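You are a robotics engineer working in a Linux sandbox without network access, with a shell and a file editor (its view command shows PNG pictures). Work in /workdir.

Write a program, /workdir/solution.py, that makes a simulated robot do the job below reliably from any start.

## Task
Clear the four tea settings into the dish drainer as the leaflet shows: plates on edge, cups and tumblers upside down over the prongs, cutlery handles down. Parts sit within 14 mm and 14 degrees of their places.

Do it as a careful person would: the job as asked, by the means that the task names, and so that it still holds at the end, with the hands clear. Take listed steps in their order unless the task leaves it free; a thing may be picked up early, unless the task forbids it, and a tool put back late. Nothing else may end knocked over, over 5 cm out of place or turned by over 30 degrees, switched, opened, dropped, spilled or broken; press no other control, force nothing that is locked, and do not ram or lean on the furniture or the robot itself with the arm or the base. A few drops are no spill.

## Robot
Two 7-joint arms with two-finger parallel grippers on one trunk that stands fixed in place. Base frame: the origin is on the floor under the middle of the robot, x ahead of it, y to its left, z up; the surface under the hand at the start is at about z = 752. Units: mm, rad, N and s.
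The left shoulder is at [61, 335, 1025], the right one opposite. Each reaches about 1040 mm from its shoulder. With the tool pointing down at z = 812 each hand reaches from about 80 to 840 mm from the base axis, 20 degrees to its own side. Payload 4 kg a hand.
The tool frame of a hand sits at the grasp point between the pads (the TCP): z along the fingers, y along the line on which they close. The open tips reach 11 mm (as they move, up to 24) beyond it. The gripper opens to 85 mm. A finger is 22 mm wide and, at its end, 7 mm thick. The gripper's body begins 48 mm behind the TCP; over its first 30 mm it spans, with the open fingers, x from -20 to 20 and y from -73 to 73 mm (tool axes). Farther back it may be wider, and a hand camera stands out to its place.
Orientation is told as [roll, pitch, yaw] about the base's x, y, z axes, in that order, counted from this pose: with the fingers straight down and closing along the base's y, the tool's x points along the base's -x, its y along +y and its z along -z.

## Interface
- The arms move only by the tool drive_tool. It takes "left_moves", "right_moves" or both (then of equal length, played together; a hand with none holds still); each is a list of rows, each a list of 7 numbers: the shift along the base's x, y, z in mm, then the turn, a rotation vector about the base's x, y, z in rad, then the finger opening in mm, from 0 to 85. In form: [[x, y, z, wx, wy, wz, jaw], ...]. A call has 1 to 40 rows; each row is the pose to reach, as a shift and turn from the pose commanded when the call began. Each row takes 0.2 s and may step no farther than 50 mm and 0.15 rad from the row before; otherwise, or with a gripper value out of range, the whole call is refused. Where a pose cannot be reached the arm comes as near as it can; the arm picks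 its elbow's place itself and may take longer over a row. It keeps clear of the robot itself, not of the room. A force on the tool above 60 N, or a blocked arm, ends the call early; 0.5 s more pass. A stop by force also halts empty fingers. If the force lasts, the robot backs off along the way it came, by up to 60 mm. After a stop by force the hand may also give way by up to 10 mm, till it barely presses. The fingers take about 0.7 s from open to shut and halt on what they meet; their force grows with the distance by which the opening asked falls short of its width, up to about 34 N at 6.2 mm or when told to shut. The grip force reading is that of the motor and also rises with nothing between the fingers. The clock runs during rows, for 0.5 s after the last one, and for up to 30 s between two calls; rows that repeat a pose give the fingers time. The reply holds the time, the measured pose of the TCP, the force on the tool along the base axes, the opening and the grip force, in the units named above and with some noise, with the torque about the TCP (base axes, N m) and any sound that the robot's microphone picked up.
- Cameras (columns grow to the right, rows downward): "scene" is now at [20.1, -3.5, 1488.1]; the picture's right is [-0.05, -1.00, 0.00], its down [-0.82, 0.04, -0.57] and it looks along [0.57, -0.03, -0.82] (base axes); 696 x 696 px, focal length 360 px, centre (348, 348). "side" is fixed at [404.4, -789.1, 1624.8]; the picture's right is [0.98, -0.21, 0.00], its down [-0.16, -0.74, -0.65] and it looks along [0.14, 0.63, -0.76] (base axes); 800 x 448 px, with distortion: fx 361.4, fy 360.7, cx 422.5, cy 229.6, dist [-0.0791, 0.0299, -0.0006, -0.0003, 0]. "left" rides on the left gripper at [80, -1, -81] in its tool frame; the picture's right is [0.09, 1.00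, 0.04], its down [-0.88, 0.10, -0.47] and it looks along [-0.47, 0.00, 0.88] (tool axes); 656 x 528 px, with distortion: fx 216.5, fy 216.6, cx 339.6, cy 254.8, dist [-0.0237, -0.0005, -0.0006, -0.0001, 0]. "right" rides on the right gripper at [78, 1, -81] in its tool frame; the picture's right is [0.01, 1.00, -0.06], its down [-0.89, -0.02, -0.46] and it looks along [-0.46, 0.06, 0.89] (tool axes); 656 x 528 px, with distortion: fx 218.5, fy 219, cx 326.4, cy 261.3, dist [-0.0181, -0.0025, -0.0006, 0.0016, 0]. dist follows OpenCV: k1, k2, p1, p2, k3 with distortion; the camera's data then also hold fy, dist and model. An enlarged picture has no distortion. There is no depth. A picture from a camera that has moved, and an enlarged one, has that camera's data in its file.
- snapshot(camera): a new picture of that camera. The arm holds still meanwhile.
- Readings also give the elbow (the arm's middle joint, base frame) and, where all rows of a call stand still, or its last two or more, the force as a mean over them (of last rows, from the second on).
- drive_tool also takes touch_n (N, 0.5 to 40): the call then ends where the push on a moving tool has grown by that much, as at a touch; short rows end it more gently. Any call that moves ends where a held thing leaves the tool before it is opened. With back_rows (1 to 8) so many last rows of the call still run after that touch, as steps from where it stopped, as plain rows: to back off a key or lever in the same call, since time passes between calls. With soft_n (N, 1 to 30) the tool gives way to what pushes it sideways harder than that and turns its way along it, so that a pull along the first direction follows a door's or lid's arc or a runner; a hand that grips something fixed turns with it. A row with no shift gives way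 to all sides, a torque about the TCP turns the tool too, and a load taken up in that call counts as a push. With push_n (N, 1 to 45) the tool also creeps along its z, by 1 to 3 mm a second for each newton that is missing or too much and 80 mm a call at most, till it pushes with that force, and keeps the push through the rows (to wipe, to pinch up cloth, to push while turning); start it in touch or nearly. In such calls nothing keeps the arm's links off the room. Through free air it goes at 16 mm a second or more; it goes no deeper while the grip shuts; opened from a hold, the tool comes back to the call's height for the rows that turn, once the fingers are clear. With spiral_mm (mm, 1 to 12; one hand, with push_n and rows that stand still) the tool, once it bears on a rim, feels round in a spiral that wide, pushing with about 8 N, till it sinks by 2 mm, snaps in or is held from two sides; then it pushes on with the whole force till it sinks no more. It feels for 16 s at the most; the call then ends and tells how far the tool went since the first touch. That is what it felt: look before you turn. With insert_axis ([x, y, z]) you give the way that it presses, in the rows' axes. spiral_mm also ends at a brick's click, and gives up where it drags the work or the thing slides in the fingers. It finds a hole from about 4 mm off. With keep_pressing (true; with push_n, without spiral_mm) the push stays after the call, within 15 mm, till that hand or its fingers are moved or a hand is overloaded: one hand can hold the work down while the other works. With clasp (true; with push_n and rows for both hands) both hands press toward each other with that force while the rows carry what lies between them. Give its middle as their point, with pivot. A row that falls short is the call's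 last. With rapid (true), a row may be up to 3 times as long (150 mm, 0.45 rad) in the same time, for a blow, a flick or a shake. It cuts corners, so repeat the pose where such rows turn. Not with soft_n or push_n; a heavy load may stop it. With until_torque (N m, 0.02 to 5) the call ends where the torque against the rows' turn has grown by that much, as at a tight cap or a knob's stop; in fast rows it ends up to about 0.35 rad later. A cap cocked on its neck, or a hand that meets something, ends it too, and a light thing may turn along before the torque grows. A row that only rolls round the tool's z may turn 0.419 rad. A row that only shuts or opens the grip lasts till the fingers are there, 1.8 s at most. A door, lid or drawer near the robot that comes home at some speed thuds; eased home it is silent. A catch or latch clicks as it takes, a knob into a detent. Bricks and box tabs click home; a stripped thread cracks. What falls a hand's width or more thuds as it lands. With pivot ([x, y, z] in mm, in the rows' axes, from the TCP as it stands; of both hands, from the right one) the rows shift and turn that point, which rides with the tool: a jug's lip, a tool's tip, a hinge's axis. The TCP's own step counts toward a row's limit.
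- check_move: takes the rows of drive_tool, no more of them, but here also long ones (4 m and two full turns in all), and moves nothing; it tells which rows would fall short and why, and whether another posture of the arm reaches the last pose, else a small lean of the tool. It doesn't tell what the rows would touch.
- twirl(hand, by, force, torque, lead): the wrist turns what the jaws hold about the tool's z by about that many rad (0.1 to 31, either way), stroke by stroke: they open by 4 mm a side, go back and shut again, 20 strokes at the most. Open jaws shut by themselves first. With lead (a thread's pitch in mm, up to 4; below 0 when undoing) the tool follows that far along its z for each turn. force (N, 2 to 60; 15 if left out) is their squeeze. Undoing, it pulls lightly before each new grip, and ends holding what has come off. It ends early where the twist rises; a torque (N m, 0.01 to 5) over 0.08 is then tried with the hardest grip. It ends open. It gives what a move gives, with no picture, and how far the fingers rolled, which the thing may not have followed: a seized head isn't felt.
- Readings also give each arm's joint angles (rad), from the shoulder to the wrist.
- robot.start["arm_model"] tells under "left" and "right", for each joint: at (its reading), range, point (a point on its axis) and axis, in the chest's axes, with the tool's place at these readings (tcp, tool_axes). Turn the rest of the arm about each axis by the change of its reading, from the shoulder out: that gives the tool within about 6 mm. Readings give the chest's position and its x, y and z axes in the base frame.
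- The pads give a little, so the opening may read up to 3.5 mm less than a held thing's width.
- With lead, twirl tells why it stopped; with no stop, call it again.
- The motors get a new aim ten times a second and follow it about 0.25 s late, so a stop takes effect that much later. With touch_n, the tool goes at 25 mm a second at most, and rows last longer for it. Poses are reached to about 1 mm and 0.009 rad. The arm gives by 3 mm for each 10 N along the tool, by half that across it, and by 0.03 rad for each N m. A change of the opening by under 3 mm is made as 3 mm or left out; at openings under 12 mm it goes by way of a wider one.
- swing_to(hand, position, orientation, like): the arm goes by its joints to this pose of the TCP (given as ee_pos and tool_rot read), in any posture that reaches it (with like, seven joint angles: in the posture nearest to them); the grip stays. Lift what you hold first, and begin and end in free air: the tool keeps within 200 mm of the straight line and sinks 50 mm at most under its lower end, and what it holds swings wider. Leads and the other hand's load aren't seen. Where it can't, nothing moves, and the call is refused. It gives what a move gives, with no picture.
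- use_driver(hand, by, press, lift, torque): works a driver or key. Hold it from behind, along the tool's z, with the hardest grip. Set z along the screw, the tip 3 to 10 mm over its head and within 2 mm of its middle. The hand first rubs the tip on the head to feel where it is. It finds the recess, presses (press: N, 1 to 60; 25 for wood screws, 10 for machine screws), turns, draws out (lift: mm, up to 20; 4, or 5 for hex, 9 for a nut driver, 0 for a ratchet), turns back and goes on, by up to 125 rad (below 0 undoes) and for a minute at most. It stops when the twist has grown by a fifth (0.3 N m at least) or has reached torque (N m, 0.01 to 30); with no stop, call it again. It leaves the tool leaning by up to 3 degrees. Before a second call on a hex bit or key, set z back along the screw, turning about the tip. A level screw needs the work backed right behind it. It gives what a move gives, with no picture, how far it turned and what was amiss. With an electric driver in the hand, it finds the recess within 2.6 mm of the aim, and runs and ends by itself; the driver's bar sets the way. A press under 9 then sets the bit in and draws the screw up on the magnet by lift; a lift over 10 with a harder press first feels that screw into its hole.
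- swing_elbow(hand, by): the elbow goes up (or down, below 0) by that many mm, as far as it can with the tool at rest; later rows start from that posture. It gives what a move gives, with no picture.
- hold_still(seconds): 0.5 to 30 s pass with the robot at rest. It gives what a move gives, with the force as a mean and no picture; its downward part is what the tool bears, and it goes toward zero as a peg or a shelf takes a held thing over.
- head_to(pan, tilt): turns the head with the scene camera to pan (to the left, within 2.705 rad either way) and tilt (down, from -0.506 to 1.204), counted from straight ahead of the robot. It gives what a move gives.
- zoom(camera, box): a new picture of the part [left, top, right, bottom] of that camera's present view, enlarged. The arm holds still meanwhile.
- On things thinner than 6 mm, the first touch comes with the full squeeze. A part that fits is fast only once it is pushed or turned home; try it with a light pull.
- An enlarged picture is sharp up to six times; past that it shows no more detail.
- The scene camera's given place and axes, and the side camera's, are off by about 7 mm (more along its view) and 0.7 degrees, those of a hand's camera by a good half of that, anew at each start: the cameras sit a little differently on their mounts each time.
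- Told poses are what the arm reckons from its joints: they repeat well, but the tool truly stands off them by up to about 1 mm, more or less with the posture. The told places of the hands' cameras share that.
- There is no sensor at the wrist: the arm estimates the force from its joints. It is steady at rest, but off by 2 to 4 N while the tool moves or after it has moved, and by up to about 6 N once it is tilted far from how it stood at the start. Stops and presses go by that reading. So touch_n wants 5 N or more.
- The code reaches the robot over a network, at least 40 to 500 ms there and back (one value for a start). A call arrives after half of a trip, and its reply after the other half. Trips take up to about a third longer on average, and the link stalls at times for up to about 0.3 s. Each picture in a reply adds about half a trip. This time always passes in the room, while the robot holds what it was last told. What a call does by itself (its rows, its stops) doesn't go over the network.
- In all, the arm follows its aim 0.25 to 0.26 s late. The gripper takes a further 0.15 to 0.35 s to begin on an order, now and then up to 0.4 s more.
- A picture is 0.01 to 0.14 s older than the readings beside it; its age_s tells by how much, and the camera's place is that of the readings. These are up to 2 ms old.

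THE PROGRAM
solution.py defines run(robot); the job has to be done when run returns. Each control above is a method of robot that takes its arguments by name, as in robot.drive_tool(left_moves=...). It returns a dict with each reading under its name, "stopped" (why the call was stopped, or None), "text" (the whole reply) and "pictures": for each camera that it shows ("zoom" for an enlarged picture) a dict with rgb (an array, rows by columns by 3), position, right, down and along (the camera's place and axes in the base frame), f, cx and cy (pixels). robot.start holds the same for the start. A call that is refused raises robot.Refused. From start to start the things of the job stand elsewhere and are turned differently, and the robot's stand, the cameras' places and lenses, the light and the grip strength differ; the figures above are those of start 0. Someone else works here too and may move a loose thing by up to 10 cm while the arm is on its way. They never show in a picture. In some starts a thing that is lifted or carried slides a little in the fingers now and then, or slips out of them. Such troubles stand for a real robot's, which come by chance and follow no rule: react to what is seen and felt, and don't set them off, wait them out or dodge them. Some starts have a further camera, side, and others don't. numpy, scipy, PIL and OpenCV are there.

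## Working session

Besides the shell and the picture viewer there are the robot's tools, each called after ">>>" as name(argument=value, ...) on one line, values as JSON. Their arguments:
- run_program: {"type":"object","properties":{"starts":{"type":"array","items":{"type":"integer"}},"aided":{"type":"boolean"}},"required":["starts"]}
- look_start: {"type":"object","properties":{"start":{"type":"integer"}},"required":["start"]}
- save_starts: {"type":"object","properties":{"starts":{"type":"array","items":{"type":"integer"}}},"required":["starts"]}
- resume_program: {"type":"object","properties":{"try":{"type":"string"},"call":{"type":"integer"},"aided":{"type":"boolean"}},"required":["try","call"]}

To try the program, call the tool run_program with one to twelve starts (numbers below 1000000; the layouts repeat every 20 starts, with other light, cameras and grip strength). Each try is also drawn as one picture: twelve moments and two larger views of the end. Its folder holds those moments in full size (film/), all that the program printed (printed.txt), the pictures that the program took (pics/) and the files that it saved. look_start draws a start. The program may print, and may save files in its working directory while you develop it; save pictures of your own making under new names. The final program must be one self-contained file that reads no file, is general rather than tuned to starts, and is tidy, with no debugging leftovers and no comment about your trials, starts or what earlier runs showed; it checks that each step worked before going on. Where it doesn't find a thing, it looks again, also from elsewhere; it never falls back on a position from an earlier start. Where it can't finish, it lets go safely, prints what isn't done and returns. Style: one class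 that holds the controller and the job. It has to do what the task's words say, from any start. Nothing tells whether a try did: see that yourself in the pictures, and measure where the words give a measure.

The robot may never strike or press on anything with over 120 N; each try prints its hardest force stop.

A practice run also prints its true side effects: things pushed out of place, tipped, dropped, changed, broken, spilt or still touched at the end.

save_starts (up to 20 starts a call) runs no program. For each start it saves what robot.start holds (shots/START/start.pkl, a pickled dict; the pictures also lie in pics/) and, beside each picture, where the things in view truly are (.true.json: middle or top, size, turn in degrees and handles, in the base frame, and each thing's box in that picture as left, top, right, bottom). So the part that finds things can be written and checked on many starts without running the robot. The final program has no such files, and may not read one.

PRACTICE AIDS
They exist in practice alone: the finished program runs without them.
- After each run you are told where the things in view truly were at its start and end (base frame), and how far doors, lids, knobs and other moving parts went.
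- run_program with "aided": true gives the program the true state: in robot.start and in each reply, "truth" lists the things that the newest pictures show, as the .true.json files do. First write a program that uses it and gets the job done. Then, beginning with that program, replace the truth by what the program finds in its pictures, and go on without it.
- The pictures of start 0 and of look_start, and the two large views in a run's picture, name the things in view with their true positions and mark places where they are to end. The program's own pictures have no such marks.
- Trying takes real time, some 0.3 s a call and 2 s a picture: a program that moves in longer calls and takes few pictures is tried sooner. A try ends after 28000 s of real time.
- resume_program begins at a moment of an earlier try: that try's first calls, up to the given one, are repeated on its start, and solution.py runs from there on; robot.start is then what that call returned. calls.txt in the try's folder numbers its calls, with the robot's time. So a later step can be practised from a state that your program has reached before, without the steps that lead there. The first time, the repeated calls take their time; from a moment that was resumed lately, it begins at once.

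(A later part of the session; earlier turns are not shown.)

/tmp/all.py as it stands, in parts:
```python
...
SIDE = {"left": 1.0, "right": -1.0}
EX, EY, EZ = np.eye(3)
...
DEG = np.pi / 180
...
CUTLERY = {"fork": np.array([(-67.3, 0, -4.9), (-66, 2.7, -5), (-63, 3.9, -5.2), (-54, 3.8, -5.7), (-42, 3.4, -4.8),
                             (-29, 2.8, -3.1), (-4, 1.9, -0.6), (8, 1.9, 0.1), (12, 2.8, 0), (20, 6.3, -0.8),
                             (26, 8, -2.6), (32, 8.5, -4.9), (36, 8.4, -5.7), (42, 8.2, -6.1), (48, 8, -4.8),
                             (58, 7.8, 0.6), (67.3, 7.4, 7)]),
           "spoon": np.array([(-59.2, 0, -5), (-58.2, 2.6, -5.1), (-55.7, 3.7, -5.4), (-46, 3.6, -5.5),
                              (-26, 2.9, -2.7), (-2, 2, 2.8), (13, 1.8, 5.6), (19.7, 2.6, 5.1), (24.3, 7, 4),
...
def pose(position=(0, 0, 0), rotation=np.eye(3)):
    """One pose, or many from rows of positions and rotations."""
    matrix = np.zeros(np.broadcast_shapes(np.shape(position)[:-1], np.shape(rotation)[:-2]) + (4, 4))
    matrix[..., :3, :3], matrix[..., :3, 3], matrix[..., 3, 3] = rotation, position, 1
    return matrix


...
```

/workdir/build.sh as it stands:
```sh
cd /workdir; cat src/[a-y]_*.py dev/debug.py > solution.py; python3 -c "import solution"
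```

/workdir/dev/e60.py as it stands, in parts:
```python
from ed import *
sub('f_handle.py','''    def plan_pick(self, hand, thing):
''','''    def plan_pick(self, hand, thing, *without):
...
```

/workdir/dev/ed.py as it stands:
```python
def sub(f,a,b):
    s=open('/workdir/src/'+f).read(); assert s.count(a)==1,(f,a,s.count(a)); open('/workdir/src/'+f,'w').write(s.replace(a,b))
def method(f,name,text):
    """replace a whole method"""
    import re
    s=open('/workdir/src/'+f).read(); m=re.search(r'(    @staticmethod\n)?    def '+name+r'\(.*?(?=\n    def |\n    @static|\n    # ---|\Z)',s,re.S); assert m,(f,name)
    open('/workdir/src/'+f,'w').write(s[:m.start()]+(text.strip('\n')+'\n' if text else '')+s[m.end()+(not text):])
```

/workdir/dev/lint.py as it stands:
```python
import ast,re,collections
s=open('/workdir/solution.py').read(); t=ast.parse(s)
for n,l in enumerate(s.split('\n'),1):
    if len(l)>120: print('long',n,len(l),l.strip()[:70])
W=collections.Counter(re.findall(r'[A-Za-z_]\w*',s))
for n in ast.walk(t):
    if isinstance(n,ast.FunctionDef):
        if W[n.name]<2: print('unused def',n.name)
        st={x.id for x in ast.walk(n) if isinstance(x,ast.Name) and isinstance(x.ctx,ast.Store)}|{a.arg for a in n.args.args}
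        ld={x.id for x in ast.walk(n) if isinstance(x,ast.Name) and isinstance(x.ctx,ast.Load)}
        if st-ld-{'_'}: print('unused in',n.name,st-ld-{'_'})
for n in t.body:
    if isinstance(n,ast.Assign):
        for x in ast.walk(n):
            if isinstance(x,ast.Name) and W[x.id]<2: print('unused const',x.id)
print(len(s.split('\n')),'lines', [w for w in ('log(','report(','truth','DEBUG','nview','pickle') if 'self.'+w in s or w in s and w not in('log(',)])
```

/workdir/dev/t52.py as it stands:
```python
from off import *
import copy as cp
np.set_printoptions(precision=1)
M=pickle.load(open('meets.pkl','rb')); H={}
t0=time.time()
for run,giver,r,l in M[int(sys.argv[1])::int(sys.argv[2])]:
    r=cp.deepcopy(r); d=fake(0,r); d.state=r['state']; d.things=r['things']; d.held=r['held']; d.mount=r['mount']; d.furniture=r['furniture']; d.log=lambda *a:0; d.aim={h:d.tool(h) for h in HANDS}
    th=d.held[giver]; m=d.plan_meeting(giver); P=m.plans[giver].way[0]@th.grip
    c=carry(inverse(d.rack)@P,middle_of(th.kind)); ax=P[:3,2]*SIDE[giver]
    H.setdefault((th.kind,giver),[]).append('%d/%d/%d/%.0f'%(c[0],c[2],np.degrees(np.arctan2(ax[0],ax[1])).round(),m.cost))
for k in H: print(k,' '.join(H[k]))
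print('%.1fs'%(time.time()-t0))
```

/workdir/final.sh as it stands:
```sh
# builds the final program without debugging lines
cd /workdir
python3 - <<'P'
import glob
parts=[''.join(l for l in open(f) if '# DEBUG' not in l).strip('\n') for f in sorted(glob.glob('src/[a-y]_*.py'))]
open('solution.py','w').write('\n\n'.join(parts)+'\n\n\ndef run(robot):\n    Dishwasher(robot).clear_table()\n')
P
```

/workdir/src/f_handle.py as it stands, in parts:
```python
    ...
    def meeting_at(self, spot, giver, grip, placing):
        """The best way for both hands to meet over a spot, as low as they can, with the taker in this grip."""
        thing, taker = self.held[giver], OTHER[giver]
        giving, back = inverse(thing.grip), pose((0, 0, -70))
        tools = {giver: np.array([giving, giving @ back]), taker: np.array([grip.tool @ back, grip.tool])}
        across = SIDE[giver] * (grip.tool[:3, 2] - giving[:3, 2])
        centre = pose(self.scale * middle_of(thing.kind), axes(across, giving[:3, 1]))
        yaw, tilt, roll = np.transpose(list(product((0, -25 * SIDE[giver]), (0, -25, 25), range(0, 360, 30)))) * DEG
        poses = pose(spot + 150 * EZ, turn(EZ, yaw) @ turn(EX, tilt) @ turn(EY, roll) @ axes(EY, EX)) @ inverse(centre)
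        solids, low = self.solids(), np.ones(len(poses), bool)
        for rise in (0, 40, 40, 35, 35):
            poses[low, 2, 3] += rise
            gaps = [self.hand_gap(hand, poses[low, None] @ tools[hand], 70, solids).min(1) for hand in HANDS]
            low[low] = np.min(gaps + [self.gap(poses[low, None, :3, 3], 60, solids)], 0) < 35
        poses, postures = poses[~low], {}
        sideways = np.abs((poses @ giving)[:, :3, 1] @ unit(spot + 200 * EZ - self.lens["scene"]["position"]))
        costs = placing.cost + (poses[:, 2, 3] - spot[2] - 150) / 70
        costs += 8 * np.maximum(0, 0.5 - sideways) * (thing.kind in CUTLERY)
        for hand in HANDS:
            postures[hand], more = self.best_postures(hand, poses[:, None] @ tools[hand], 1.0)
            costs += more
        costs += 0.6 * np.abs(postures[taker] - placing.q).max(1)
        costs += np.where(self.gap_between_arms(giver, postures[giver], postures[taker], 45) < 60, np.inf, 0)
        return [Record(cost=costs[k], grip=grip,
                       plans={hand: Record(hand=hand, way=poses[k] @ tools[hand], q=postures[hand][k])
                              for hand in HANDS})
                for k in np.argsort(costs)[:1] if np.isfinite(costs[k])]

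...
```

```bash
cd /workdir && cat src/b_arm.py
```

```text
    # ------------------------------------------------------------------ kinematics

    def tool(self, hand):
        rotation = Rotation.from_euler("xyz", self.state[hand + "_tool_rot"]).as_matrix()
        return pose(self.state[hand + "_ee_pos"], rotation @ DOWN)

    def joints(self, hand):
        return np.array(self.state[hand + "_joint angles"])

    def opening(self, hand):
        return self.state[hand + "_opening"]

    def read_arm(self, hand):
        model = self.robot.start["arm_model"][hand]
        chest = pose(self.state["chest position"], np.transpose(self.state["chest axes"]))
        tool = pose(model["tcp"], Rotation.from_matrix(np.transpose(model["tool_axes"])).as_matrix())
        low, high = np.transpose(model["range"])
        return Record(at=np.array(model["at"]), low=low, high=high, points=carry(chest, model["point"]),
                      axes=unit(model["axis"]) @ chest[:3, :3].T, tool=chest @ tool)

    def forward(self, hand, q):
        """Joint points, joint axes and tool poses for rows of joint angles."""
        arm = self.arm[hand]
        chain = np.tile(np.eye(4), (len(q), 1, 1))
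        link = chain.copy()
        points, directions = [], []
        for point, axis, angle in zip(arm.points, arm.axes, (q - arm.at).T):
            points.append(carry(chain, point))
            directions.append(chain[:, :3, :3] @ axis)
            link[:, :3, :3] = turn(axis, angle)
            link[:, :3, 3] = point - link[:, :3, :3] @ point
            chain = chain @ link
        return np.stack(points, 1), np.stack(directions, 1), chain @ arm.tool

    def solve(self, hand, q, targets, rounds=6, oriented=True):
        """The joint angles near q that reach the targets, and the room left to the joints' ends."""
        q = np.array(q)
        for remaining in range(rounds, -1, -1):
            points, directions, tools = self.forward(hand, q)
            offset = targets[:, :3, :3] @ np.swapaxes(tools[:, :3, :3], 1, 2)
            twist = (offset - np.swapaxes(offset, 1, 2))[:, (2, 0, 1), (1, 2, 0)] / 2
            error = np.concatenate([(targets[:, :3, 3] - tools[:, :3, 3]) / 400, twist * oriented], 1)
            if not remaining:
                break
            levers = np.cross(directions, tools[:, None, :3, 3] - points)
            rates = np.concatenate([levers / 400, directions * oriented], 2)
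            normal = np.swapaxes(rates, 1, 2) @ rates + 2e-4 * np.eye(6)
            step = (rates @ np.linalg.solve(normal, error[..., None]))[..., 0]
            q += step / np.maximum(1, np.abs(step).max(1, keepdims=True) / 0.4)
        arm = self.arm[hand]
        room = np.minimum(q - arm.low - [0, 0, 0, 0.2, 0, 0, 0], arm.high - q).min(1)
        return q, np.where(length(error, axis=1) < 2e-3, room, -1.0)

    def postures(self, hand, targets):
        """Arm postures for each target, over elbow places and both bends of the wrist."""
        arm, side = self.arm[hand], SIDE[hand]
        shoulder = np.r_[arm.points[0, :2], arm.points[1, 2]]
        upper, lower = length(arm.points[3] - arm.points[1]), length(arm.points[5] - arm.points[3])
        wrists = targets[:, :3, 3] - length(arm.tool[:3, 3] - arm.points[5]) * targets[:, :3, 2] - shoulder
        span = length(wrists, axis=1)
        within = np.flatnonzero((span > 250) & (span < upper + lower - 3))
        index, swivel, bend = (a.ravel() for a in np.meshgrid(within, (-0.7, -0.3, 0.1, 0.45, 0.8, 1.15), (1, -1)))
        if not len(index):
            return index, np.zeros((0, 7))
        wrist, span = wrists[index], span[index, None]
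        outward = side * unit(np.cross(EZ, wrist))
        upward = side * np.cross(unit(wrist), outward)
        along = (upper ** 2 - lower ** 2 + span ** 2) / (2 * span)
        bulge = np.cos(swivel)[:, None] * upward + np.sin(swivel)[:, None] * outward
        elbow = along * unit(wrist) + np.sqrt(upper ** 2 - along ** 2) * bulge
        frame, angles = np.tile(np.eye(3), (len(index), 1, 1)), []
        for direction, sign in ((unit(elbow), 1), (unit(wrist - elbow), 1), (targets[index, :3, 2], bend)):
            x, y, z = np.einsum("nij,ni->jn", frame, direction)
            angles += [np.arctan2(sign * y, sign * x), sign * np.arccos(np.clip(z, -1, 1))]
            frame = frame @ turn(EZ, angles[-2]) @ turn(EY, angles[-1])
        x, y, _ = np.einsum("nij,ni->jn", frame, -targets[index, :3, 0])
        seeds = np.stack(angles + [np.arctan2(y, x)], 1) * [-side, 1, side, 1, side, 1, side]
        q, room = self.solve(hand, seeds, targets[index], 4)
        good = room > 0.08
        return index[good], q[good]

    # ------------------------------------------------------------------- clearance

    @staticmethod
    def tip(opening):
        """How far the finger tips reach beyond the TCP at this opening."""
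        return np.sqrt(57.5 ** 2 - (opening / 2 - 5.7) ** 2) - 33.0

    def hand_balls(self, hand, opening):
        """Balls (x, y, z, radius) in the tool frame that cover the gripper and the wrist."""
        half, tip = opening / 2, self.tip(opening)
        crank = 0.8 * (1 - opening / 85) - 0.12
        knuckle = np.array([28 + 31.7 * np.cos(crank), -83.5 + 31.7 * np.sin(crank)])
        joint = np.array([half + 22, tip - 51])
        finger = [(7.5, half + 4, tip - 4, 4), (2.5, half + 4, tip - 4, 4)]
        finger += [(4.5, half + 7, tip - back, 7.5) for back in (13, 23, 33)]
        finger += [(11, half + 9, tip - 45, 9), (11, (half + 22) / 2, (tip - 122) / 2, 9)]
        finger += [(5, *(joint + part * (knuckle - joint)), 10) for part in (0, 0.33, 0.67, 1)]
        balls = [(a * x, b * y, z, r) for x, y, z, r in finger for a in (-1, 1) for b in (-1, 1)]
        balls += [(0, -14, -72, 26), (0, 14, -72, 26), (0, 0, -103, 42), (0, 0, -135, 44), (-35, 0, -110, 22)]
        balls += [(55, y, -152, 22) for y in (-30, 0, 30)]
        balls += [(0, 0, z, 47) for z in (-175, -215, -260, -309)]
        balls.append((*carry(self.mount[hand], (0, 0, -12)), 30))
        return np.array(balls)

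    def arm_balls(self, hand, q):
        """Middles of the balls of 55 mm radius that cover the upper arm and the forearm."""
        points = self.forward(hand, q)[0]
        parts = np.linspace(0.2, 1, 5)[None, :, None]
        return np.concatenate([points[:, [a]] + parts * (points[:, [b]] - points[:, [a]])
                               for a, b in ((1, 3), (3, 5))], 1)

    @staticmethod
    def box(frame, low, high):
        low, high = np.asarray(low, float), np.asarray(high, float)
        return Record(into=inverse(frame @ pose((low + high) / 2)), half=(high - low) / 2)

    @staticmethod
    def ring(frame, inner, outer, low, high):
        return Record(into=inverse(frame @ pose((0, 0, (low + high) / 2))), radius=(inner + outer) / 2,
                      half=np.array([outer - inner, high - low]) / 2)

    @staticmethod
    def gap(points, radii, solids):
        """The least distance between each row of balls and the solids."""
        least = np.full(points.shape[:-2], 200.0)
        for solid in solids:
            local = points @ solid.into[:3, :3].T + solid.into[:3, 3]
            if len(solid.half) == 2:
                local = np.stack([np.hypot(local[..., 0], local[..., 1]) - solid.radius, local[..., 2]], -1)
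            outside = length(np.maximum(np.abs(local) - solid.half, 0), axis=-1)
            least = np.minimum(least, (outside - radii).min(-1))
        return least

    def hand_gap(self, hand, poses, opening, solids):
        balls = self.hand_balls(hand, opening)
        return self.gap(carry(poses, balls[:, :3]), balls[:, 3], solids)

    def solids_of(self, kind, frame):
        if kind == "plate":
            rings, boxes = [(0, 44, 0, 6), (44, 51, 3, 11), (51, 58, 8, 15), (58, 74.7, 13, 18)], []
        elif kind in VESSELS:
            rings = [(0, ROUND[kind].mouth[0] - 0.5, 0, ROUND[kind].mouth[1])]
            boxes = [((20, -3.5, 12), (45, 3.5, 46))] * (kind == "cup")
        else:
            edge = edge_of(kind)
            parts = [np.r_[edge[k:k + 4], edge[k:k + 4] * [1, -1, 1]] for k in range(0, len(edge) - 1, 3)]
            rings, boxes = [], [(part.min(0) - EZ, part.max(0) + EZ) for part in parts]
        return ([self.ring(frame, *self.scale * np.array(ring)) for ring in rings]
                + [self.box(frame, *self.scale * np.array(box)) for box in boxes])

    def rack_solids(self):
        s = self.scale
        boxes = [((-210, -143, 0), (210, 143, RACK_FLOOR)), BLOCK]
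        boxes += [((-190, v - 2.5, 0), (-15, v + 2.5, PEG_TOP)) for v in (26.6, 80)]
        boxes += [((-210, v - 2.5, 0), (-4, v + 2.5, 31)) for v in (10.6, 95.6)]
        boxes += [((-210, v - 3, 0), (210, v + 3, 34)) for v in (-140, 140)]
        boxes += [((u - 3, -143, 0), (u + 3, 143, 34)) for u in (-207, 207)]
        boxes += [((u - 2, v - 2, 0), (u + 2, v + 2, PRONG_TOP[kind])) for kind, u in PRONG_U.items() for v in PRONG_V]
        return [self.box(self.rack, s * np.array(low), s * np.array(high)) for low, high in boxes]

    def solids(self, *without):
        """The table, then all that stands on it, but for the given things and those in the hands."""
        skipped = [id(thing) for thing in (*without, *self.held.values())]
        solids = [self.box(np.eye(4), (-300, -1500, 0), (2500, 1500, self.table))] + self.furniture
        solids += [] if self.rack is None else self.rack_solids()
        for thing in self.things:
            if id(thing) not in skipped and thing.pose is not None:
                solids += self.solids_of(thing.kind, thing.pose)
        return solids

    def body_balls(self, hand, q, loaded=True):
        """Middles and radii of the balls that cover an arm with its hand and load, for rows of joint angles."""
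        balls = self.hand_balls(hand, self.opening(hand))
        if loaded and self.held[hand]:
            balls = np.r_[balls, self.load_balls(self.held[hand])]
        links = self.arm_balls(hand, q)
        points = np.concatenate([carry(self.forward(hand, q)[2], balls[:, :3]), links], 1)
        return points, np.r_[balls[:, 3], np.full(links.shape[1], 55.0)]

    def load_balls(self, thing):
        if thing.kind == "plate":
            balls = [(*(58 * heading(a) + 10 * EZ), 18) for a in np.arange(12) * 30 * DEG] + [(0, 0, 10, 25)]
        elif thing.kind in VESSELS:
            balls = [(0, 0, z, 31) for z in (18, ROUND[thing.kind].mouth[1] - 18)] + [(30, 0, 28, 18)]
        else:
            balls = [(x, 0, 0, 12) for x in range(-60, 61, 20)]
        balls = self.scale * np.array(balls, float)
        return np.c_[carry(thing.grip, balls[:, :3]), balls[:, 3]]

    def gap_between_arms(self, hand, q, other_q=None, thinnest=8):
        """The distance between the arms with their loads; the robot wants its thick links farther apart."""
        other_q = self.joints(OTHER[hand])[None] if other_q is None else other_q
        (points, radii), (others, other_radii) = (
            (points[:, radii > thinnest], (radii + 22 * (radii > 45))[radii > thinnest])
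            for points, radii in (self.body_balls(hand, q), self.body_balls(OTHER[hand], other_q)))
        apart = length(points[:, :, None] - others[:, None], axis=-1)
        return (apart - radii[:, None] - other_radii).min((1, 2))

    def path_gaps(self, hand, path):
        """The clearance of an arm with its load at each step of a path of joint angles."""
        return np.minimum(self.gap(*self.body_balls(hand, path), self.solids()), self.gap_between_arms(hand, path))

    # -------------------------------------------------------------------- planning

    def strain(self, hand, first, ways):
        """How awkward it is to go each way (a row of poses) from each first posture."""
        q, room, bend, stride = first, np.inf, np.inf, 0.0
        for step in range(ways.shape[1]):
            following, left = self.solve(hand, q, ways[:, step], 6 if step else 1)
            stride = np.maximum(stride, np.abs(following - q).max(1))
            q, room = following, np.minimum(room, left)
            bend = np.minimum(bend, q[:, 5] * np.sign(first[:, 5]))
        gap = self.gap(self.arm_balls(hand, q)[:, :-1], 55.0, self.solids())
        strain = (0.8 * (first[:, 5] < 0) + 12 * np.maximum(0, 0.35 - room) + 6 * np.maximum(0, 0.4 - bend)
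                  + 3 * np.maximum(0, 0.3 - first[:, 1]) + 0.5 * np.maximum(0, np.abs(first[:, 2] + 0.5) - 0.5))
        return np.where((room < 0.08) | (gap < 15) | (bend < 0.1) | (stride > 1.2), np.inf, strain)

    def best_postures(self, hand, ways, effort):
        """For each way its best first posture and the cost of taking that up."""
        index, first = self.postures(hand, ways[:, 0])
        costs, best = np.full(len(ways), np.inf), np.zeros((len(ways), 7))
        if len(index):
            change = np.abs(first - self.joints(hand))
            cost = effort * (0.5 * change.max(1) + 0.1 * change.sum(1)) + self.strain(hand, first, ways[index])
            for k in np.argsort(-cost):
                costs[index[k]], best[index[k]] = cost[k], first[k]
        return best, costs

    def choose(self, hand, ways, costs=0.0, effort=1.0, batch=80):
        """A plan for the cheapest of the ways that the arm can go, or None."""
        ways, costs = np.asarray(ways), costs + self.variety * self.random.random(len(ways))
        order = [k for k in np.argsort(costs, kind="stable") if np.isfinite(costs[k])]
        found = None
        for begin in range(0, len(order), batch):
            part = order[begin:begin + batch]
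            if found and found.cost < costs[part[0]] + 0.5:
                break
            q, extra = self.best_postures(hand, ways[part], effort)
            total = extra + costs[part]
            k = int(np.argmin(total))
            if total[k] < (found.cost if found else np.inf):
                found = Record(hand=hand, index=part[k], way=ways[part[k]], q=q[k], cost=total[k])
        return found

    # ---------------------------------------------------------------------- moving

    @staticmethod
    def steps(start, targets, stride, twist):
        """Poses from start through the targets, no farther apart than stride and twist."""
        poses = []
        for target in targets:
            change = difference(start, target)
            count = int(max(1, np.ceil(length(change[:3]) / stride), np.ceil(length(change[3:]) / twist)))
            poses += [nudged(start, change * k / count) for k in range(1, count + 1)]
            start = target
        return poses

    def note(self, hand, reply, target):
        """Takes in the reply to a move and tells whether the tool got to its target."""
        self.state.update(reply)
        error = difference(self.tool(hand), target)
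        arrived = not reply["stopped"] and length(error[:3]) < 6 and length(error[3:]) < 0.05
        self.aim[hand] = target if arrived else self.tool(hand)
        if not arrived or "sound" in reply["text"]: self.log("   short:", hand, reply["stopped"], error.round(2), self.joints(hand), [l for l in reply["text"].split("\n") if not l.startswith(("left_", "right_", "chest", "head"))])  # DEBUG
        if "left the tool" in (reply["stopped"] or ""):
            self.state.update(self.robot.hold_still(seconds=2.0))
        self.check_hold()
        return arrived

    def check_hold(self):
        """Moves the held things along with the hands, and tells from the fingers if one is gone or has rolled flat."""
        for hand, thing in self.held.items():
            if not thing:
                continue
            thing.pose, opening = self.tool(hand) @ thing.grip, self.opening(hand)
            if opening < (thing.width - 12 if thing.kind in VESSELS else 1.0):
                self.held[hand] = None
                self.forget(thing)
                raise RuntimeError(f"a {thing.kind} slipped out of the {hand} hand")
            if thing.kind in CUTLERY and opening < thing.width - 7:
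                thing.grip, thing.width, thing.flat = self.pinched_head(thing.kind), opening, True
                raise RuntimeError(f"a {thing.kind} has rolled flat between the fingers")

    def drive(self, hand, *targets, jaw=None, stride=STRIDE, twist=TWIST, rest=0, **options):
        """Moves the tool in straight lines through the targets; tells whether it got there."""
        if jaw is not None:
            self.jaw[hand] = float(np.clip(jaw, 0, 85))
        poses = self.steps(self.aim[hand], targets, stride, twist) + [targets[-1]] * rest
        for begin in range(0, len(poses), 40):
            part = poses[begin:begin + 40]
            rows = [difference(self.aim[hand], step).tolist() + [self.jaw[hand]] for step in part]
            if not self.note(hand, self.robot.drive_tool(**{hand + "_moves": rows}, **options), part[-1]):
                return False
        return True

    def grip(self, hand, *openings, rest=1):
        """Takes the fingers through these openings and returns the one that they end at."""
        openings = [float(np.clip(opening, 0, 85)) for opening in openings]
        self.jaw[hand] = openings[-1]
        rows = [[0.0] * 6 + [opening] for opening in openings + openings[-1:] * rest]
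        self.note(hand, self.robot.drive_tool(**{hand + "_moves": rows}), self.aim[hand])
        return self.opening(hand)

    def swing(self, hand, q):
        target = self.forward(hand, q[None])[2][0]
        rotation = target[:3, :3] @ DOWN
        yaw = np.arctan2(rotation[1, 0], rotation[0, 0])
        rest = turn(EZ, -yaw) @ rotation
        angles = [np.arctan2(-rest[1, 2], rest[1, 1]), np.arctan2(-rest[2, 0], rest[0, 0]), yaw]
        reply = self.robot.swing_to(hand=hand, position=target[:3, 3].tolist(),
                                    orientation=[float(a) for a in angles], like=q.tolist())
        return self.note(hand, reply, target)

    def follow(self, hand, poses):
        """The joint angles with which the arm would follow these poses, or None where it could not."""
        path = [self.joints(hand)]
        for step in poses:
            q, room = self.solve(hand, path[-1][None], step[None], 3)
            if room[0] < 0.05 or np.abs(q[0] - path[-1]).max() > 0.4:
                return None
            path.append(q[0])

    def is_clear(self, hand, path, wanted):
        """Whether a path keeps the wanted clearance, or near its ends at least the one that they have."""
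        gaps = self.path_gaps(hand, path)
        gone = np.r_[0, np.cumsum(np.abs(np.diff(path, axis=0)).max(1))]
        needed = np.minimum(gaps[0] - 2 + 25 * gone, gaps[-1] - 2 + 25 * (gone[-1] - gone))
        return bool(np.all(gaps >= np.minimum(needed, wanted)))

    @staticmethod
    def blend(start, end):
        return np.linspace(start, end, int(np.abs(end - start).max() / 0.07) + 4)

    def paths(self, hand, goal):
        """Paths of joint angles to a posture, with the TCP on a straight line, then on arches and detours."""
        plain = self.blend(self.joints(hand), goal)
        tools = self.forward(hand, plain)[2]
        part = np.linspace(0, 1, len(plain))[:, None]
        line = tools[0, :3, 3] + part * (tools[-1, :3, 3] - tools[0, :3, 3])
        arch = np.minimum(1, 3.5 * np.minimum(part, 1 - part))
        inward = np.r_[480, SIDE[hand] * 330, 0] - line.mean(0) * [1, 1, 0]
        detours = self.random.uniform((-220, -200, 30), (80, 200, 300), (20, 3))
        for bulge in (*np.outer((0, 50, 110), EZ), *np.outer((60, 140, 240), EZ) + inward, *detours):
            tools[:, :3, 3] = line + arch * bulge
            path, room = self.solve(hand, plain, tools, 8, oriented=False)
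            if room[1:-1].min() > min(0.03, room[0] - 0.03):
                yield path
        yield plain

    def can_swing(self, hand, start, end, wanted):
        path = self.blend(start, end)
        points = self.forward(hand, path)[2][:, :3, 3]
        line = np.linspace(points[0], points[-1], len(points))
        return (length(points - line, axis=1).max() < 120 and points[:, 2].min() > line[:, 2].min() - 30
                and self.is_clear(hand, path, wanted))

    def driven_way(self, plan, path, wanted):
        """Poses along a path by which the arm can be driven into a posture fit for the plan, or None."""
        hand = plan.hand
        tools = self.forward(hand, path)[2]
        marks = [self.aim[hand]]
        for here, following in zip(tools[1:], tools[2:]):
            change = difference(marks[-1], following)
            if length(change[:3]) > STRIDE or length(change[3:]) > TWIST:
                marks.append(here)
        marks = marks[1:] + [plan.way[0]]
        driven = self.follow(hand, self.steps(self.aim[hand], marks, STRIDE, TWIST))
        if driven is None or np.abs(driven[:, 5]).min() < 0.25 or np.abs(driven[-1] - plan.q).max() > 0.9:
            return None
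        reached, planned = self.strain(hand, np.array([driven[-1], plan.q]), np.array([plan.way] * 2))
        return marks if reached < planned + 0.4 and self.is_clear(hand, driven, wanted) else None

    def swing_along(self, hand, path, wanted):
        at, last = 0, len(path) - 1
        farthest = last
        while at < last:
            ahead = range(farthest, at, -3)
            to = next((k for k in ahead if self.can_swing(hand, path[at], path[k], wanted - 5)), ahead[-1])
            try:
                if not self.swing(hand, path[to]):
                    return False
                at, farthest = to, last
            except self.robot.Refused:
                if to - at < 2:
                    return False
                farthest = (at + to) // 2
        return True

    def make_room(self, plan):
        """Takes the other arm as far aside as a plan needs."""
        hand = plan.hand
        passing = next(self.paths(hand, plan.q))
        gaps, aside = self.gap_between_arms(hand, passing), None
        for place in PARKING:
            if gaps[-1] < 80 or gaps.min() < min(45, gaps[0] - 5):
                aside = self.plan_parking(OTHER[hand], place)
                gaps = self.gap_between_arms(hand, passing, aside.q[None])
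        if aside:
            self.travel(aside, alone=True)

    def travel(self, plan, alone=False):
        """Takes the arm through free air to the beginning of a planned way; the other arm makes room."""
        hand, blocked = plan.hand, 0
        if not alone:
            self.make_room(plan)
        for wanted in (30, 30, 15, 8):
            paths = islice(self.paths(hand, plan.q), 2 * blocked, None)
            path = next((path for path in paths if self.is_clear(hand, path, wanted)), None)
            if path is not None:
                marks = self.driven_way(plan, path, wanted)
                if self.drive(hand, *marks) if marks else self.swing_along(hand, path, wanted):
                    return
                blocked += 1
        raise RuntimeError(f"the {hand} arm finds no free way")

    def plan_parking(self, hand, place):
        position = (place[0], SIDE[hand] * place[1], self.table + 270)
        ways = pose(position, turn(EZ, np.arange(0, 360, 20) * DEG) @ DOWN)[:, None]
        return required(self.choose(hand, ways), f"the {hand} arm can't get out of the way")

    def park(self, hand):
        """Takes the hand up and out to its own side."""
        self.travel(self.plan_parking(hand, PARKING[0]))

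    def inner_first(self):
        return sorted(HANDS, key=lambda hand: SIDE[hand] * self.aim[hand][1, 3])
```

View /workdir/start0/pics/000_scene.png

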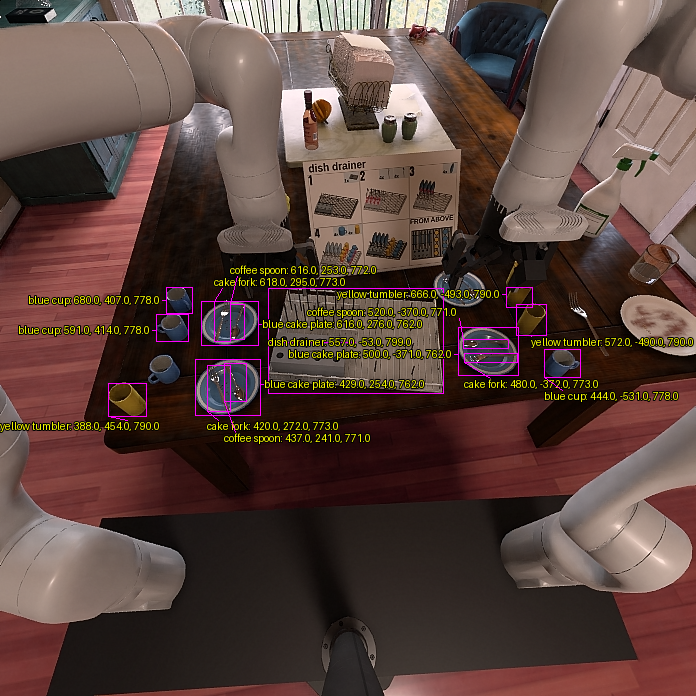

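View /workdir/start0/pics/000_side.png

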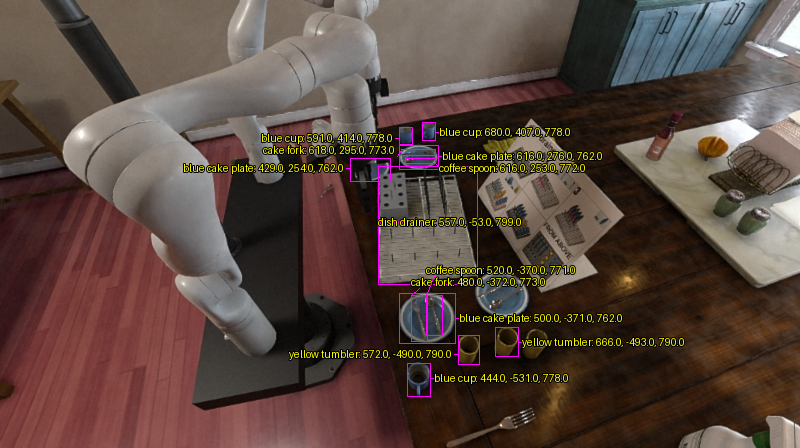

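```bash
cd /workdir && export OMP_NUM_THREADS=1 OPENBLAS_NUM_THREADS=1 && cp -r src /tmp/src_before_low && cd dev && head -30 off.py && python3 - <<'P'
from ed import *
sub('f_handle.py','''        yaw, tilt, roll = np.transpose(list(product((0, -25 * SIDE[giver]), (0, -25, 25), range(0, 360, 30)))) * DEG
        poses = pose(spot + 150 * EZ,''','''        yaws = SIDE[giver] * np.array((0, -25) if thing.kind in CUTLERY else (25, 0, -25, -45, -65))
        yaw, tilt, roll = np.transpose(list(product(yaws, (0, -25, 25), range(0, 360, 30)))) * DEG
        poses = pose(spot + 150 * EZ,''')
sub('f_handle.py','(poses[:, 2, 3] - spot[2] - 150) / 70','(poses[:, 2, 3] - spot[2] - 150) / (70 if thing.kind in CUTLERY else 35)')
P
cd .. && sh build.sh && cd dev && timeout 550 python3 -W ignore t52.py 0 4
```

```text
import pickle,numpy as np,cv2,sys,subprocess,glob,time
src=''.join(open(f).read() for f in sorted(glob.glob('/workdir/src/[a-y]_*.py')))
open('/tmp/all.py','w').write(src+open('/workdir/dev/debug.py').read()); sys.path.insert(0,'/tmp')
from all import *
np.set_printoptions(precision=2,suppress=True,linewidth=170)
def fake(s,D=None):
    st=pickle.load(open(f'/workdir/shots/{s}/start.pkl','rb'))
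    d=Dishwasher(Record(start=st))
    if D: d.rack,d.scale,d.table,d.grey,d.camera_error=D['rack'],D['scale'],D['table'],D['grey'],D['err']
    return d
def ortho(d,v,frame,hx,hy,res,tick=10):
    g=d.grid(frame,hx,hy,res); im=np.ascontiguousarray(np.clip(d.sample(v,v.rgb,g)*1.3,0,255).astype(np.uint8)[::-1])
    for x in range(-int(hx/tick)*tick,int(hx)+1,tick):
        for y in range(-int(hy/tick)*tick,int(hy)+1,tick):
            cv2.drawMarker(im,(int((x+hx)/res),int((hy-y)/res)),(0,255,0) if x and y else (255,255,0),cv2.MARKER_CROSS,7,1)
        cv2.putText(im,str(x),(int((x+hx)/res)-10,12),0,.45,(255,255,255),1)
    return im
def save(im,name='/workdir/dev/m.png'): cv2.imwrite(name,np.ascontiguousarray(im[...,::-1]))
def tile(ims,cols,w,h):
    ims=[cv2.resize(np.clip(i,0,255).astype(np.uint8),(w,h),interpolation=cv2.INTER_AREA) for i in ims]
    while len(ims)%cols: ims.append(ims[0]*0)
    return np.vstack([np.hstack(ims[k:k+cols]) for k in range(0,len(ims),cols)])
def draw(d,v,kind,P,im=None,col=(0,255,0)):
    if im is None: im=np.ascontiguousarray(np.clip(v.rgb*1.2,0,255).astype(np.uint8))
    for l in d.contours(kind,P[None],v.pose[:3,3])[0]:
        cv2.polylines(im,[(d.project(v,carry(P,d.scale*l[0]))*16).astype(np.int32)],False,col,1,cv2.LINE_AA,4)
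    return im
def prep(d,v):
    v.rgb=v.rgb.astype(np.float32)
    if not hasattr(v,'arms'): v.arms=[]
('cup', 'left') -335/229/-4/6
('tumbler', 'left') -336/265/0/7 -320/264/-25/6
('cup', 'right') 335/189/25/5 319/230/0/6 335/190/4/7 319/230/25/5 335/265/0/7 320/265/25/7 320/190/-8/6 335/265/0/7 319/265/25/6 249/264/32/8
('tumbler', 'right') 335/189/29/5 319/265/25/6 336/189/-4/5 319/230/25/5 335/265/0/7 320/265/25/6 320/230/0/8 335/265/0/6 319/265/25/6
101.2s
```

```bash
cd /workdir && cp /tmp/src_before_low/*.py src/ && sh final.sh && python3 dev/lint.py && cp solution.py sol_044.py && ls runs | sed 's/.*_start//' | sort -n | uniq | tr '\n' ' '; df -h /workdir | tail -1; free -m
```

```text
unused def __init__
1937 lines []
0 1 2 3 4 5 6 7 8 9 10 11 12 13 14 15 16 17 18 19 20 21 22 23 24 25 26 27 28 29 40 41 42 43 44 45 46 47 48 49 60 61 62 63 64 65 66 67 68 69 80 81 82 83 84 85 86 87 88 89 100 101 102 103 104 105 106 107 108 109 120 121 122 123 124 125 126 127 128 129 140 141 142 143 144 145 146 147 148 149 160 161 162 163 164 165 166 167 168 169 180 181 /dev/vda        252G   19G   63G  23% /
               total        used        free      shared  buff/cache   available
Mem:            3984         444        3297          13         534        3540
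Swap:              0           0           0
```

```bash
cd /workdir && cat src/e_find.py
```

```text
    # ------------------------------------------------------------ finding the things

    def freedom(self, kind, frame, shifts, turns, pivot=None):
        """The shifts and turns open to a thing at this pose: about a pivot, or else its middle and the base's axes."""
        pivot = pose(carry(frame, self.scale * middle_of(kind))) if pivot is None else pivot
        return Record(pivot=inverse(frame) @ pivot, spread=np.r_[shifts, turns])

    def candidates(self, views, thing, poses, count, apart=18.0):
        """The best few of many rough poses that lie so far apart, each fitted to the views."""
        self.mask(views, thing)
        kind, poses = thing.kind, poses.reshape(-1, 4, 4)
        if not len(poses):
            return []
        scores = self.scores(views, kind, poses, 2.0 if kind in CUTLERY else 3.0)
        marks = carry(poses, [(-20, 0, 0), (20, 0, 0)] if kind in CUTLERY else [(0, 0, 0), (0, 0, 40)])
        found = []
        while len(found) < count and scores.max() > 0.15:
            best = np.argmax(scores)
            freedom = self.freedom(kind, poses[best], (4, 4, 0), (0, 0, 0.07))
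            found.append(self.fit(views, kind, poses[best], freedom, 2))
            scores[length(marks - marks[best], axis=2).max(1) < apart] = 0
        return found

    def likelihood(self, kind, poses):
        """Is nil for poses inside other things, and less for cutlery on its side, which any wire resembles."""
        core = 10 * EX if kind in CUTLERY else self.scale * middle_of(kind)
        room = self.gap(carry(poses, core[None]) + 3 * EZ, 0, self.solids())
        return (room > 12 * (kind in VESSELS)) * (1 - 0.15 * (kind in CUTLERY) * poses[:, 2, 1] ** 2)

    def assign(self, views, things, found, least=FOUND):
        """Gives the things the free candidate poses that match best, each hiding what it covers from the next."""
        while True:
            offers = []
            for thing in {thing.kind: thing for thing in things if thing.pose is None and found[thing.kind]}.values():
                self.mask(views, thing)
                poses = np.array(found[thing.kind])
                scores = self.match(views, thing.kind, poses, 1.2).score * self.likelihood(thing.kind, poses)
                offers.append((scores.max(), thing, poses[np.argmax(scores)]))
            score, thing, place = max(offers, key=lambda offer: offer[0], default=(0, None, None))
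            if score < least:
                return
            thing.pose, thing.votes = place, 0.0
            if thing.kind == "cup":
                self.spot_handle(views, thing)
            if thing.last is None:
                self.first_finds.append(copy(thing))
            self.report("found", thing, score)  # DEBUG

    def forget(self, thing):
        thing.last, thing.pose, thing.place, thing.picker = self.middle(thing), None, None, None

    def unseen(self, kinds):
        return [thing for thing in self.things if thing.kind in kinds and thing.pose is None and thing.last is None]

    def look_from_above(self, hand, target, distance, margin, sight=(0.0, -0.1)):
        """A view of a target from a hand that has gone over it, by choice without hiding it from the head."""
        self.empty(hand)
        hinge = np.cross(target - self.arm[hand].points[0], EZ)
        options = list(product((0, 15, 30, 45), (0, 70), range(0, 360, 20)))
        ways = np.array([self.viewpoint(hand, target, distance + more,
                                        turn(hinge, lean * DEG) @ turn(EZ, spin * DEG) @ DOWN, sight)
                         for lean, more, spin in options])
        beam = self.ring(pose(target, axes(self.lens["scene"]["position"] - target, EY)), 0, 20, 0, 600)
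        costs = np.array(options) @ [0.06, 0.03, 0] + (self.hand_gap(hand, ways, 85, [beam]) < 0)
        free = self.hand_gap(hand, ways, 85, self.solids()) > 35
        self.travel(required(self.choose(hand, ways[:, None], np.where(free, costs, np.inf)),
                             f"the {hand} hand can't get over the place to be looked at"))
        self.drive(hand, self.aim[hand], rest=3)
        return self.look(hand, target, margin)

    @staticmethod
    def nearer_hand(point):
        return "left" if point[1] > 0 else "right"

    def refit(self, views, thing, freedom, others=None, trust=0.06):
        """Moves a thing to the best match near its pose or other rough ones, if that is good; returns the score."""
        self.mask(views, thing)
        fitted = [self.fit(views, thing.kind, [thing.pose] * (1 if others is None else 4), freedom)]
        if others is not None:
            others = others.reshape(-1, 4, 4)
            seeds = others[np.argsort(-self.scores(views, thing.kind, others, 1.5))[:5]]
            fitted.append(self.fit(views, thing.kind, seeds, freedom, 1.5))
        scores = self.match(views, thing.kind, np.array(fitted)).score - trust * np.arange(len(fitted))
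        old = thing.pose  # DEBUG
        if scores.max() > FOUND:
            thing.pose = fitted[np.argmax(scores)]
            if thing.kind == "cup":
                self.spot_handle(views, thing)
        self.report("refit" if others is None else "FIT", thing, scores.max(), "d", difference(old @ pose(middle_of(thing.kind)), thing.pose @ pose(middle_of(thing.kind))) / [1, 1, 1, DEG, DEG, DEG], *([] if others is None else [np.argmax(scores)] + ["%.2f" % self.match([v], thing.kind, thing.pose[None]).score[0] for v in views]))  # DEBUG
        return scores.max()

    def review(self, views, target):
        """Corrects the places of the target and of the things in good view near it; forgets those that are gone."""
        near = [thing for thing in self.things if self.is_waiting(thing) and thing is not target
                and length(self.middle(thing) - views[0].pose[:3, 3]) < (380 if thing.kind in ROUND else 330)]
        for thing in near + [target] * (target.pose is not None):
            self.mask(views, thing)
            if thing is target or self.match(views, thing.kind, thing.pose[None]).shown[0] > 0.7:
                spin = 0.05 * (thing.kind in CUTLERY or abs(thing.pose[2, 2]) < 0.9)
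                score = self.refit(views, thing, self.freedom(thing.kind, thing.pose, (5, 5, 0), (0, 0, spin)))
                half_hidden = thing.kind in CUTLERY and thing.pose[2, 0] > 0.8
                if score <= (FOUND if thing is target and not half_hidden else HINTED):
                    self.forget(thing)

    def find_crockery(self):
        """Finds the plates, cups and tumblers that stand on either side of the drainer."""
        views, found = [self.survey(2)], {kind: [] for kind in ROUND}
        for side, thing in product((-1, 1), {thing.kind: thing for thing in self.unseen(ROUND)}.values()):
            places = self.grid(self.rack @ pose((side * 440, 0, 0)), 230, 310, 5)
            found[thing.kind] += self.candidates(views, thing, pose(places), 7)
        self.assign(views, self.unseen(ROUND), found, HINTED)

    def find_cutlery(self, plate):
        """Looks closely at a plate for the pieces of cutlery that have not been seen yet."""
        centre = self.middle(plate)
        hand = self.nearer_hand(centre)
        view = self.look_from_above(hand, centre, 210, 85)
        self.review([self.look(hand, centre + SIDE[hand] * 80 * EY, 190)], plate)
        if plate.pose is None:
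            return
        spins = plate.pose @ pose(rotation=turn(EZ, np.arange(0, 360, 3) * DEG))[:, None]
        offsets = np.array(list(product(np.arange(-12, 13, 4), np.arange(-40, 41, 2.5), [0])))
        pieces = list({thing.kind: thing for thing in self.unseen(CUTLERY)}.values())
        found = {piece.kind: self.candidates([view], piece, spins @ pose(
            offsets + self.scale * HEIGHT_ON_PLATE[piece.kind] * EZ, turn(EY, 2 * DEG)), 4, 7) for piece in pieces}
        self.assign([view], pieces, found)

    def excerpt(self, survey, spot, thing):
        """The part of a survey round a spot, made ready for the search for a thing."""
        size = 2 * survey.rgb.shape[0] // 3
        corner = np.clip(self.project(survey, spot) - size / 2, 0, np.subtract(survey.rgb.shape[1::-1], size))
        left, top = corner.astype(int)
        view, part = copy(survey), np.s_[top:top + size, left:left + size]
        view.rgb, view.centre = survey.rgb[part], survey.centre - (left, top)
        self.prepare(view)
        if thing.last is not None:
            self.mark_changes(view, self.first_survey.rgb[part], thing.kind)
        return view

    @staticmethod
    def tone_curve(old, new):
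        """The polynomial that takes most of the old shades to the new ones, as light and exposure drift."""
        errors = new - old - np.median(new - old)
        for degree in (1, 1, 1, 2, 2, 2):
            curve = np.polyfit(old.astype(float), new, degree, w=1 / (1 + (errors / 0.06) ** 2))
            errors = new - np.polyval(curve, old)
        return curve

    def mark_changes(self, view, before, kind):
        """Takes out of a view's maps what looks as it did at first, but for where such things were then."""
        now, before = (np.log(cv2.GaussianBlur(np.float32(rgb), (0, 0), 1.8) + 30) for rgb in (view.rgb, before))
        for old, new in zip(before.T, now.T):
            old[:] = np.polyval(self.tone_curve(old[::8, ::8].ravel(), new[::8, ::8].ravel()), old)
        shade = ndimage.median_filter((now - before)[4::8, 4::8], (13, 13, 1))
        before += cv2.resize(shade, before.shape[1::-1]) * (kind in CUTLERY)
        change = np.maximum(now - cv2.dilate(before, None), cv2.erode(before, None) - now).max(2)
        unchanged = np.clip(2 - change / 0.05, 0, 1).astype(np.float32)
        for thing in self.first_finds:
            if (thing.kind in CUTLERY) == (kind in CUTLERY):
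                self.cover(view, unchanged, thing, 3)
        change = 1 - cv2.erode(unchanged, np.ones((7, 7)))
        view.maps.update({kind: view.maps[kind] * change, "edges": view.maps["edges"] * change[..., None],
                          "unchanged": 1 - change})

    def resting_poses(self, view, kind, places):
        """Rough poses of a thing that has come to rest at one of these places, where the view shows its colour."""
        fallen, stowed = "unchanged" in view.maps, self.places(kind)[self.free_places(kind), 0]
        stowed = stowed[length(stowed[:, :2, 3] - places.mean((0, 1))[:2], axis=1) < 190]
        if kind in CUTLERY:
            ways_up = turn(EY, (-0.25, 0, 0.25))[:, None] @ turn(EX, (0, np.pi)) if fallen else np.eye(3)
            spins = turn(EZ, np.arange(2, 360, 5) * DEG)[:, None, None]
            rests = pose(HEIGHT_ASTRAY * EZ, spins @ ways_up).reshape(-1, 4, 4)
            probes, slack = np.outer((-50, -30, -10, 10, 30), EX), 4
        else:
            radius, height = self.scale * np.array(ROUND[kind].mouth)
            tilts = np.arange(90, 0, -90 if not fallen else -30 if kind in VESSELS else -10) * DEG
            tilted = pose(np.outer(radius * np.sin(tilts) + height / 2 * np.cos(tilts), EZ), turn(EY, tilts))
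            spins = pose(rotation=turn(EZ, np.arange(0, 360, 10) * DEG))[:, None]
            rests = np.r_[pose(np.outer((0,) if kind in VESSELS else (0, 33, 66, 100), EZ)),
                          (spins @ tilted @ pose(-height / 2 * EZ)).reshape(-1, 4, 4)]
            probes, slack = middle_of(kind) + 0.7 * radius * heading(np.arange(4) * 90 * DEG), 24
        size = self.pixels_across(view, places.mean((0, 1)), slack)
        colour = cv2.dilate(view.maps[kind] * (view.clear > 5e3), np.ones((size, size)))
        poses = [moved(rest, places[np.mean([self.sample(view, colour, places + probe)
                                             for probe in carry(rest, probes)], 0) > 0.7]) for rest in rests]
        return np.concatenate(poses + [self.loose_poses(kind, place) for place in stowed])

    def rolled(self, kind, poses, angle, at=0.0):
        """Poses turned about their x axes: through a vessel's middle, or through cutlery so far along it."""
        centre = pose(self.scale * (np.interp(at, *CUTLERY[kind].T[::2]) * EZ if kind in CUTLERY else middle_of(kind)))
        return poses @ centre @ pose(rotation=turn(EX, angle)) @ inverse(centre)

    def settle(self, views, kind, roughs):
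        """For each way up, the pose that fits the last three views best of those that look like the rough ones."""
        centre = pose(self.scale * middle_of(kind))
        middle = (roughs[0] @ centre)[:3, 3]
        sight = pose(middle, axes(views[0].pose[:3, 3] - middle, roughs[0, :3, 0]))
        spread = np.array((16, 2.5, 25, 0.08, 0.25, 0.05) if kind in CUTLERY else (4, 4, 30, 0.2, 0.2, 0.1))
        if kind in CUTLERY:
            roughs = np.r_[roughs, roughs @ pose(rotation=turn(EZ, np.pi))]
        for roll in range(0, 360, 90 if kind in CUTLERY else 180):
            poses = self.rolled(kind, roughs, roll * DEG)
            for reach in (1.0, 0.5):
                changes = sight @ nudged(np.eye(4), reach * spread * self.random.normal(size=(GUESSES, 6)))
                poses = np.r_[poses, changes @ inverse(sight) @ self.random.choice(poses, GUESSES)]
                poses = poses[np.argsort(-self.scores(views[-3:], kind, poses, 1 + 2 * reach))[:150]]
            yield self.fit(views[-3:], kind, poses[:20], Record(pivot=centre, spread=SETTLING), 2)

    def search_in(self, views, thing, spot):
        """Looks closely, from three sides, at what resembles a thing most in the first view round a spot."""
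        kind, places, finds = thing.kind, self.grid(pose(spot), 132, 132, 4), []
        self.mask(views, thing)
        found = np.array(self.candidates(views[:1], thing, self.resting_poses(views[0], kind, places), 12))
        promise = self.match(views, kind, found, 1.5).score if len(found) else np.zeros(1)
        self.log("SEARCH", kind, self.nview, promise * 100)  # DEBUG
        while promise.max() > HINTED and len(finds) < 3 and all(score < SURE for score, _, _ in finds):
            rough = found[np.argmax(promise)]
            near = length(found[:, :3, 3] - rough[:3, 3], axis=1) < 40
            target = carry(rough, self.scale * middle_of(kind))
            close = [self.look_from_above(self.nearer_hand(target), target, 210, 115, sight) for sight in SIGHTS]
            self.review(close, thing)
            self.mask(views + close, thing)
            poses = list(self.settle(views + close, kind, found[near & (promise > 0.75 * promise.max())]))
            finds.append((self.match(views + close, kind, np.array(poses), 1.2).score.max(), views + close, poses))
            self.log("  examined", self.nview, target, 100 * self.match(views + close, kind, np.array(poses), 1.2).score)  # DEBUG
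            promise[near] = 0
        for _, seen_in, poses in sorted(finds, key=lambda find: -find[0]):
            self.assign(seen_in, [thing], {kind: poses}, FOUND if kind in CUTLERY and thing.last is not None else SURE)

    def search_around(self, views, thing, spot):
        self.search_in([self.look_from_above(self.nearer_hand(spot), spot + 20 * EZ, 240, 160)] + views, thing, spot)

    def search(self, thing):
        """Looks for a thing at its likely places and then all over the table, from the head and from a hand."""
        survey = self.survey(4)
        likely = [self.middle(plate) for plate in self.things if plate.kind == "plate" and self.is_waiting(plate)]
        spots = [spot for spot in self.grid(self.rack @ pose((0, 80, 0)), 500, 200, 200).reshape(-1, 3)
                 if self.gap(spot[None] + 30 * EZ, 0, self.furniture) > 20]
        if thing.last is not None:
            likely, spots = [thing.last], sorted(spots, key=lambda spot: length(spot - thing.last))
        ways = (self.search_in, self.search_around)
        for way, spot in (*product(ways, likely), *product(ways, spots)):
            spot = np.r_[spot[:2], self.table]
            self.attempt(way, [self.excerpt(survey, spot, thing)], thing, spot)
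            if thing.pose is not None:
                return
        thing.tries += TRIES // 3
        if thing.kind in ROUND:
            thing.last = None
        raise RuntimeError(f"a {thing.kind} is nowhere to be seen")

    @staticmethod
    def is_waiting(thing):
        return thing.pose is not None and thing.place is None

    def is_in_drainer(self, thing):
        return bool(np.all(np.abs(carry(inverse(self.rack), self.middle(thing)))[:2] < self.scale * TRAY[1, :2]))

    def check_drainer(self, hand):
        """Looks whether the drainer still stands where it did, and follows it with its load if it does not."""
        drainer = Record(kind="drainer", pose=self.rack)
        corners = carry(self.rack, list(product(*TRAY.T)))
        views = [self.look("scene", corners, 100)]
        self.mask(views, drainer)
        before = self.match(views, "drainer", self.rack[None], 2.0)
        self.log("  drainer %.2f %.2f" % (before.score[0], before.shown[0]))  # DEBUG
        if before.score[0] > SURE:
            return
        views.append(self.look(hand, corners, 100))
        changes = product(*[np.arange(-108, 109, 4)] * 2, [0], [0], [0], np.arange(-24, 25, 2) * DEG)
        found = self.candidates(views, drainer, nudged(self.rack, np.array(list(changes))), 3)
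        scores = self.match(views, "drainer", np.array([self.rack] + found)).score
        self.log("  drainer search", scores * 100)  # DEBUG
        if scores.max() > max(FOUND, scores[0] + 0.2):
            shift = found[np.argmax(scores) - 1] @ inverse(self.rack)
            self.rack = shift @ self.rack
            for thing in self.things:
                if thing.place is not None:
                    thing.pose = shift @ thing.pose
            raise RuntimeError("the drainer has been moved")

    def take_bearings(self):
        """Finds the drainer and the things, and sets the head's camera right by what the hands saw."""
        for hand in HANDS:
            self.park(hand)
        self.calibrate()
        self.find_leaflet()
        self.first_survey = self.survey(4)
        self.find_crockery()
        rough = [(thing, self.middle(thing)) for thing in self.things if thing.pose is not None]
        for plate in self.things:
            if plate.kind == "plate" and plate.pose is not None:
                self.find_cutlery(plate)
        pairs = [(point, self.middle(thing)) for thing, point in rough
                 if thing.pose is not None and 0 < length(self.middle(thing) - point) < 20]
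        self.adjust_head(*zip(*pairs, *[(hole, hole) for hole in carry(self.rack, self.scale * self.holes())]))
```

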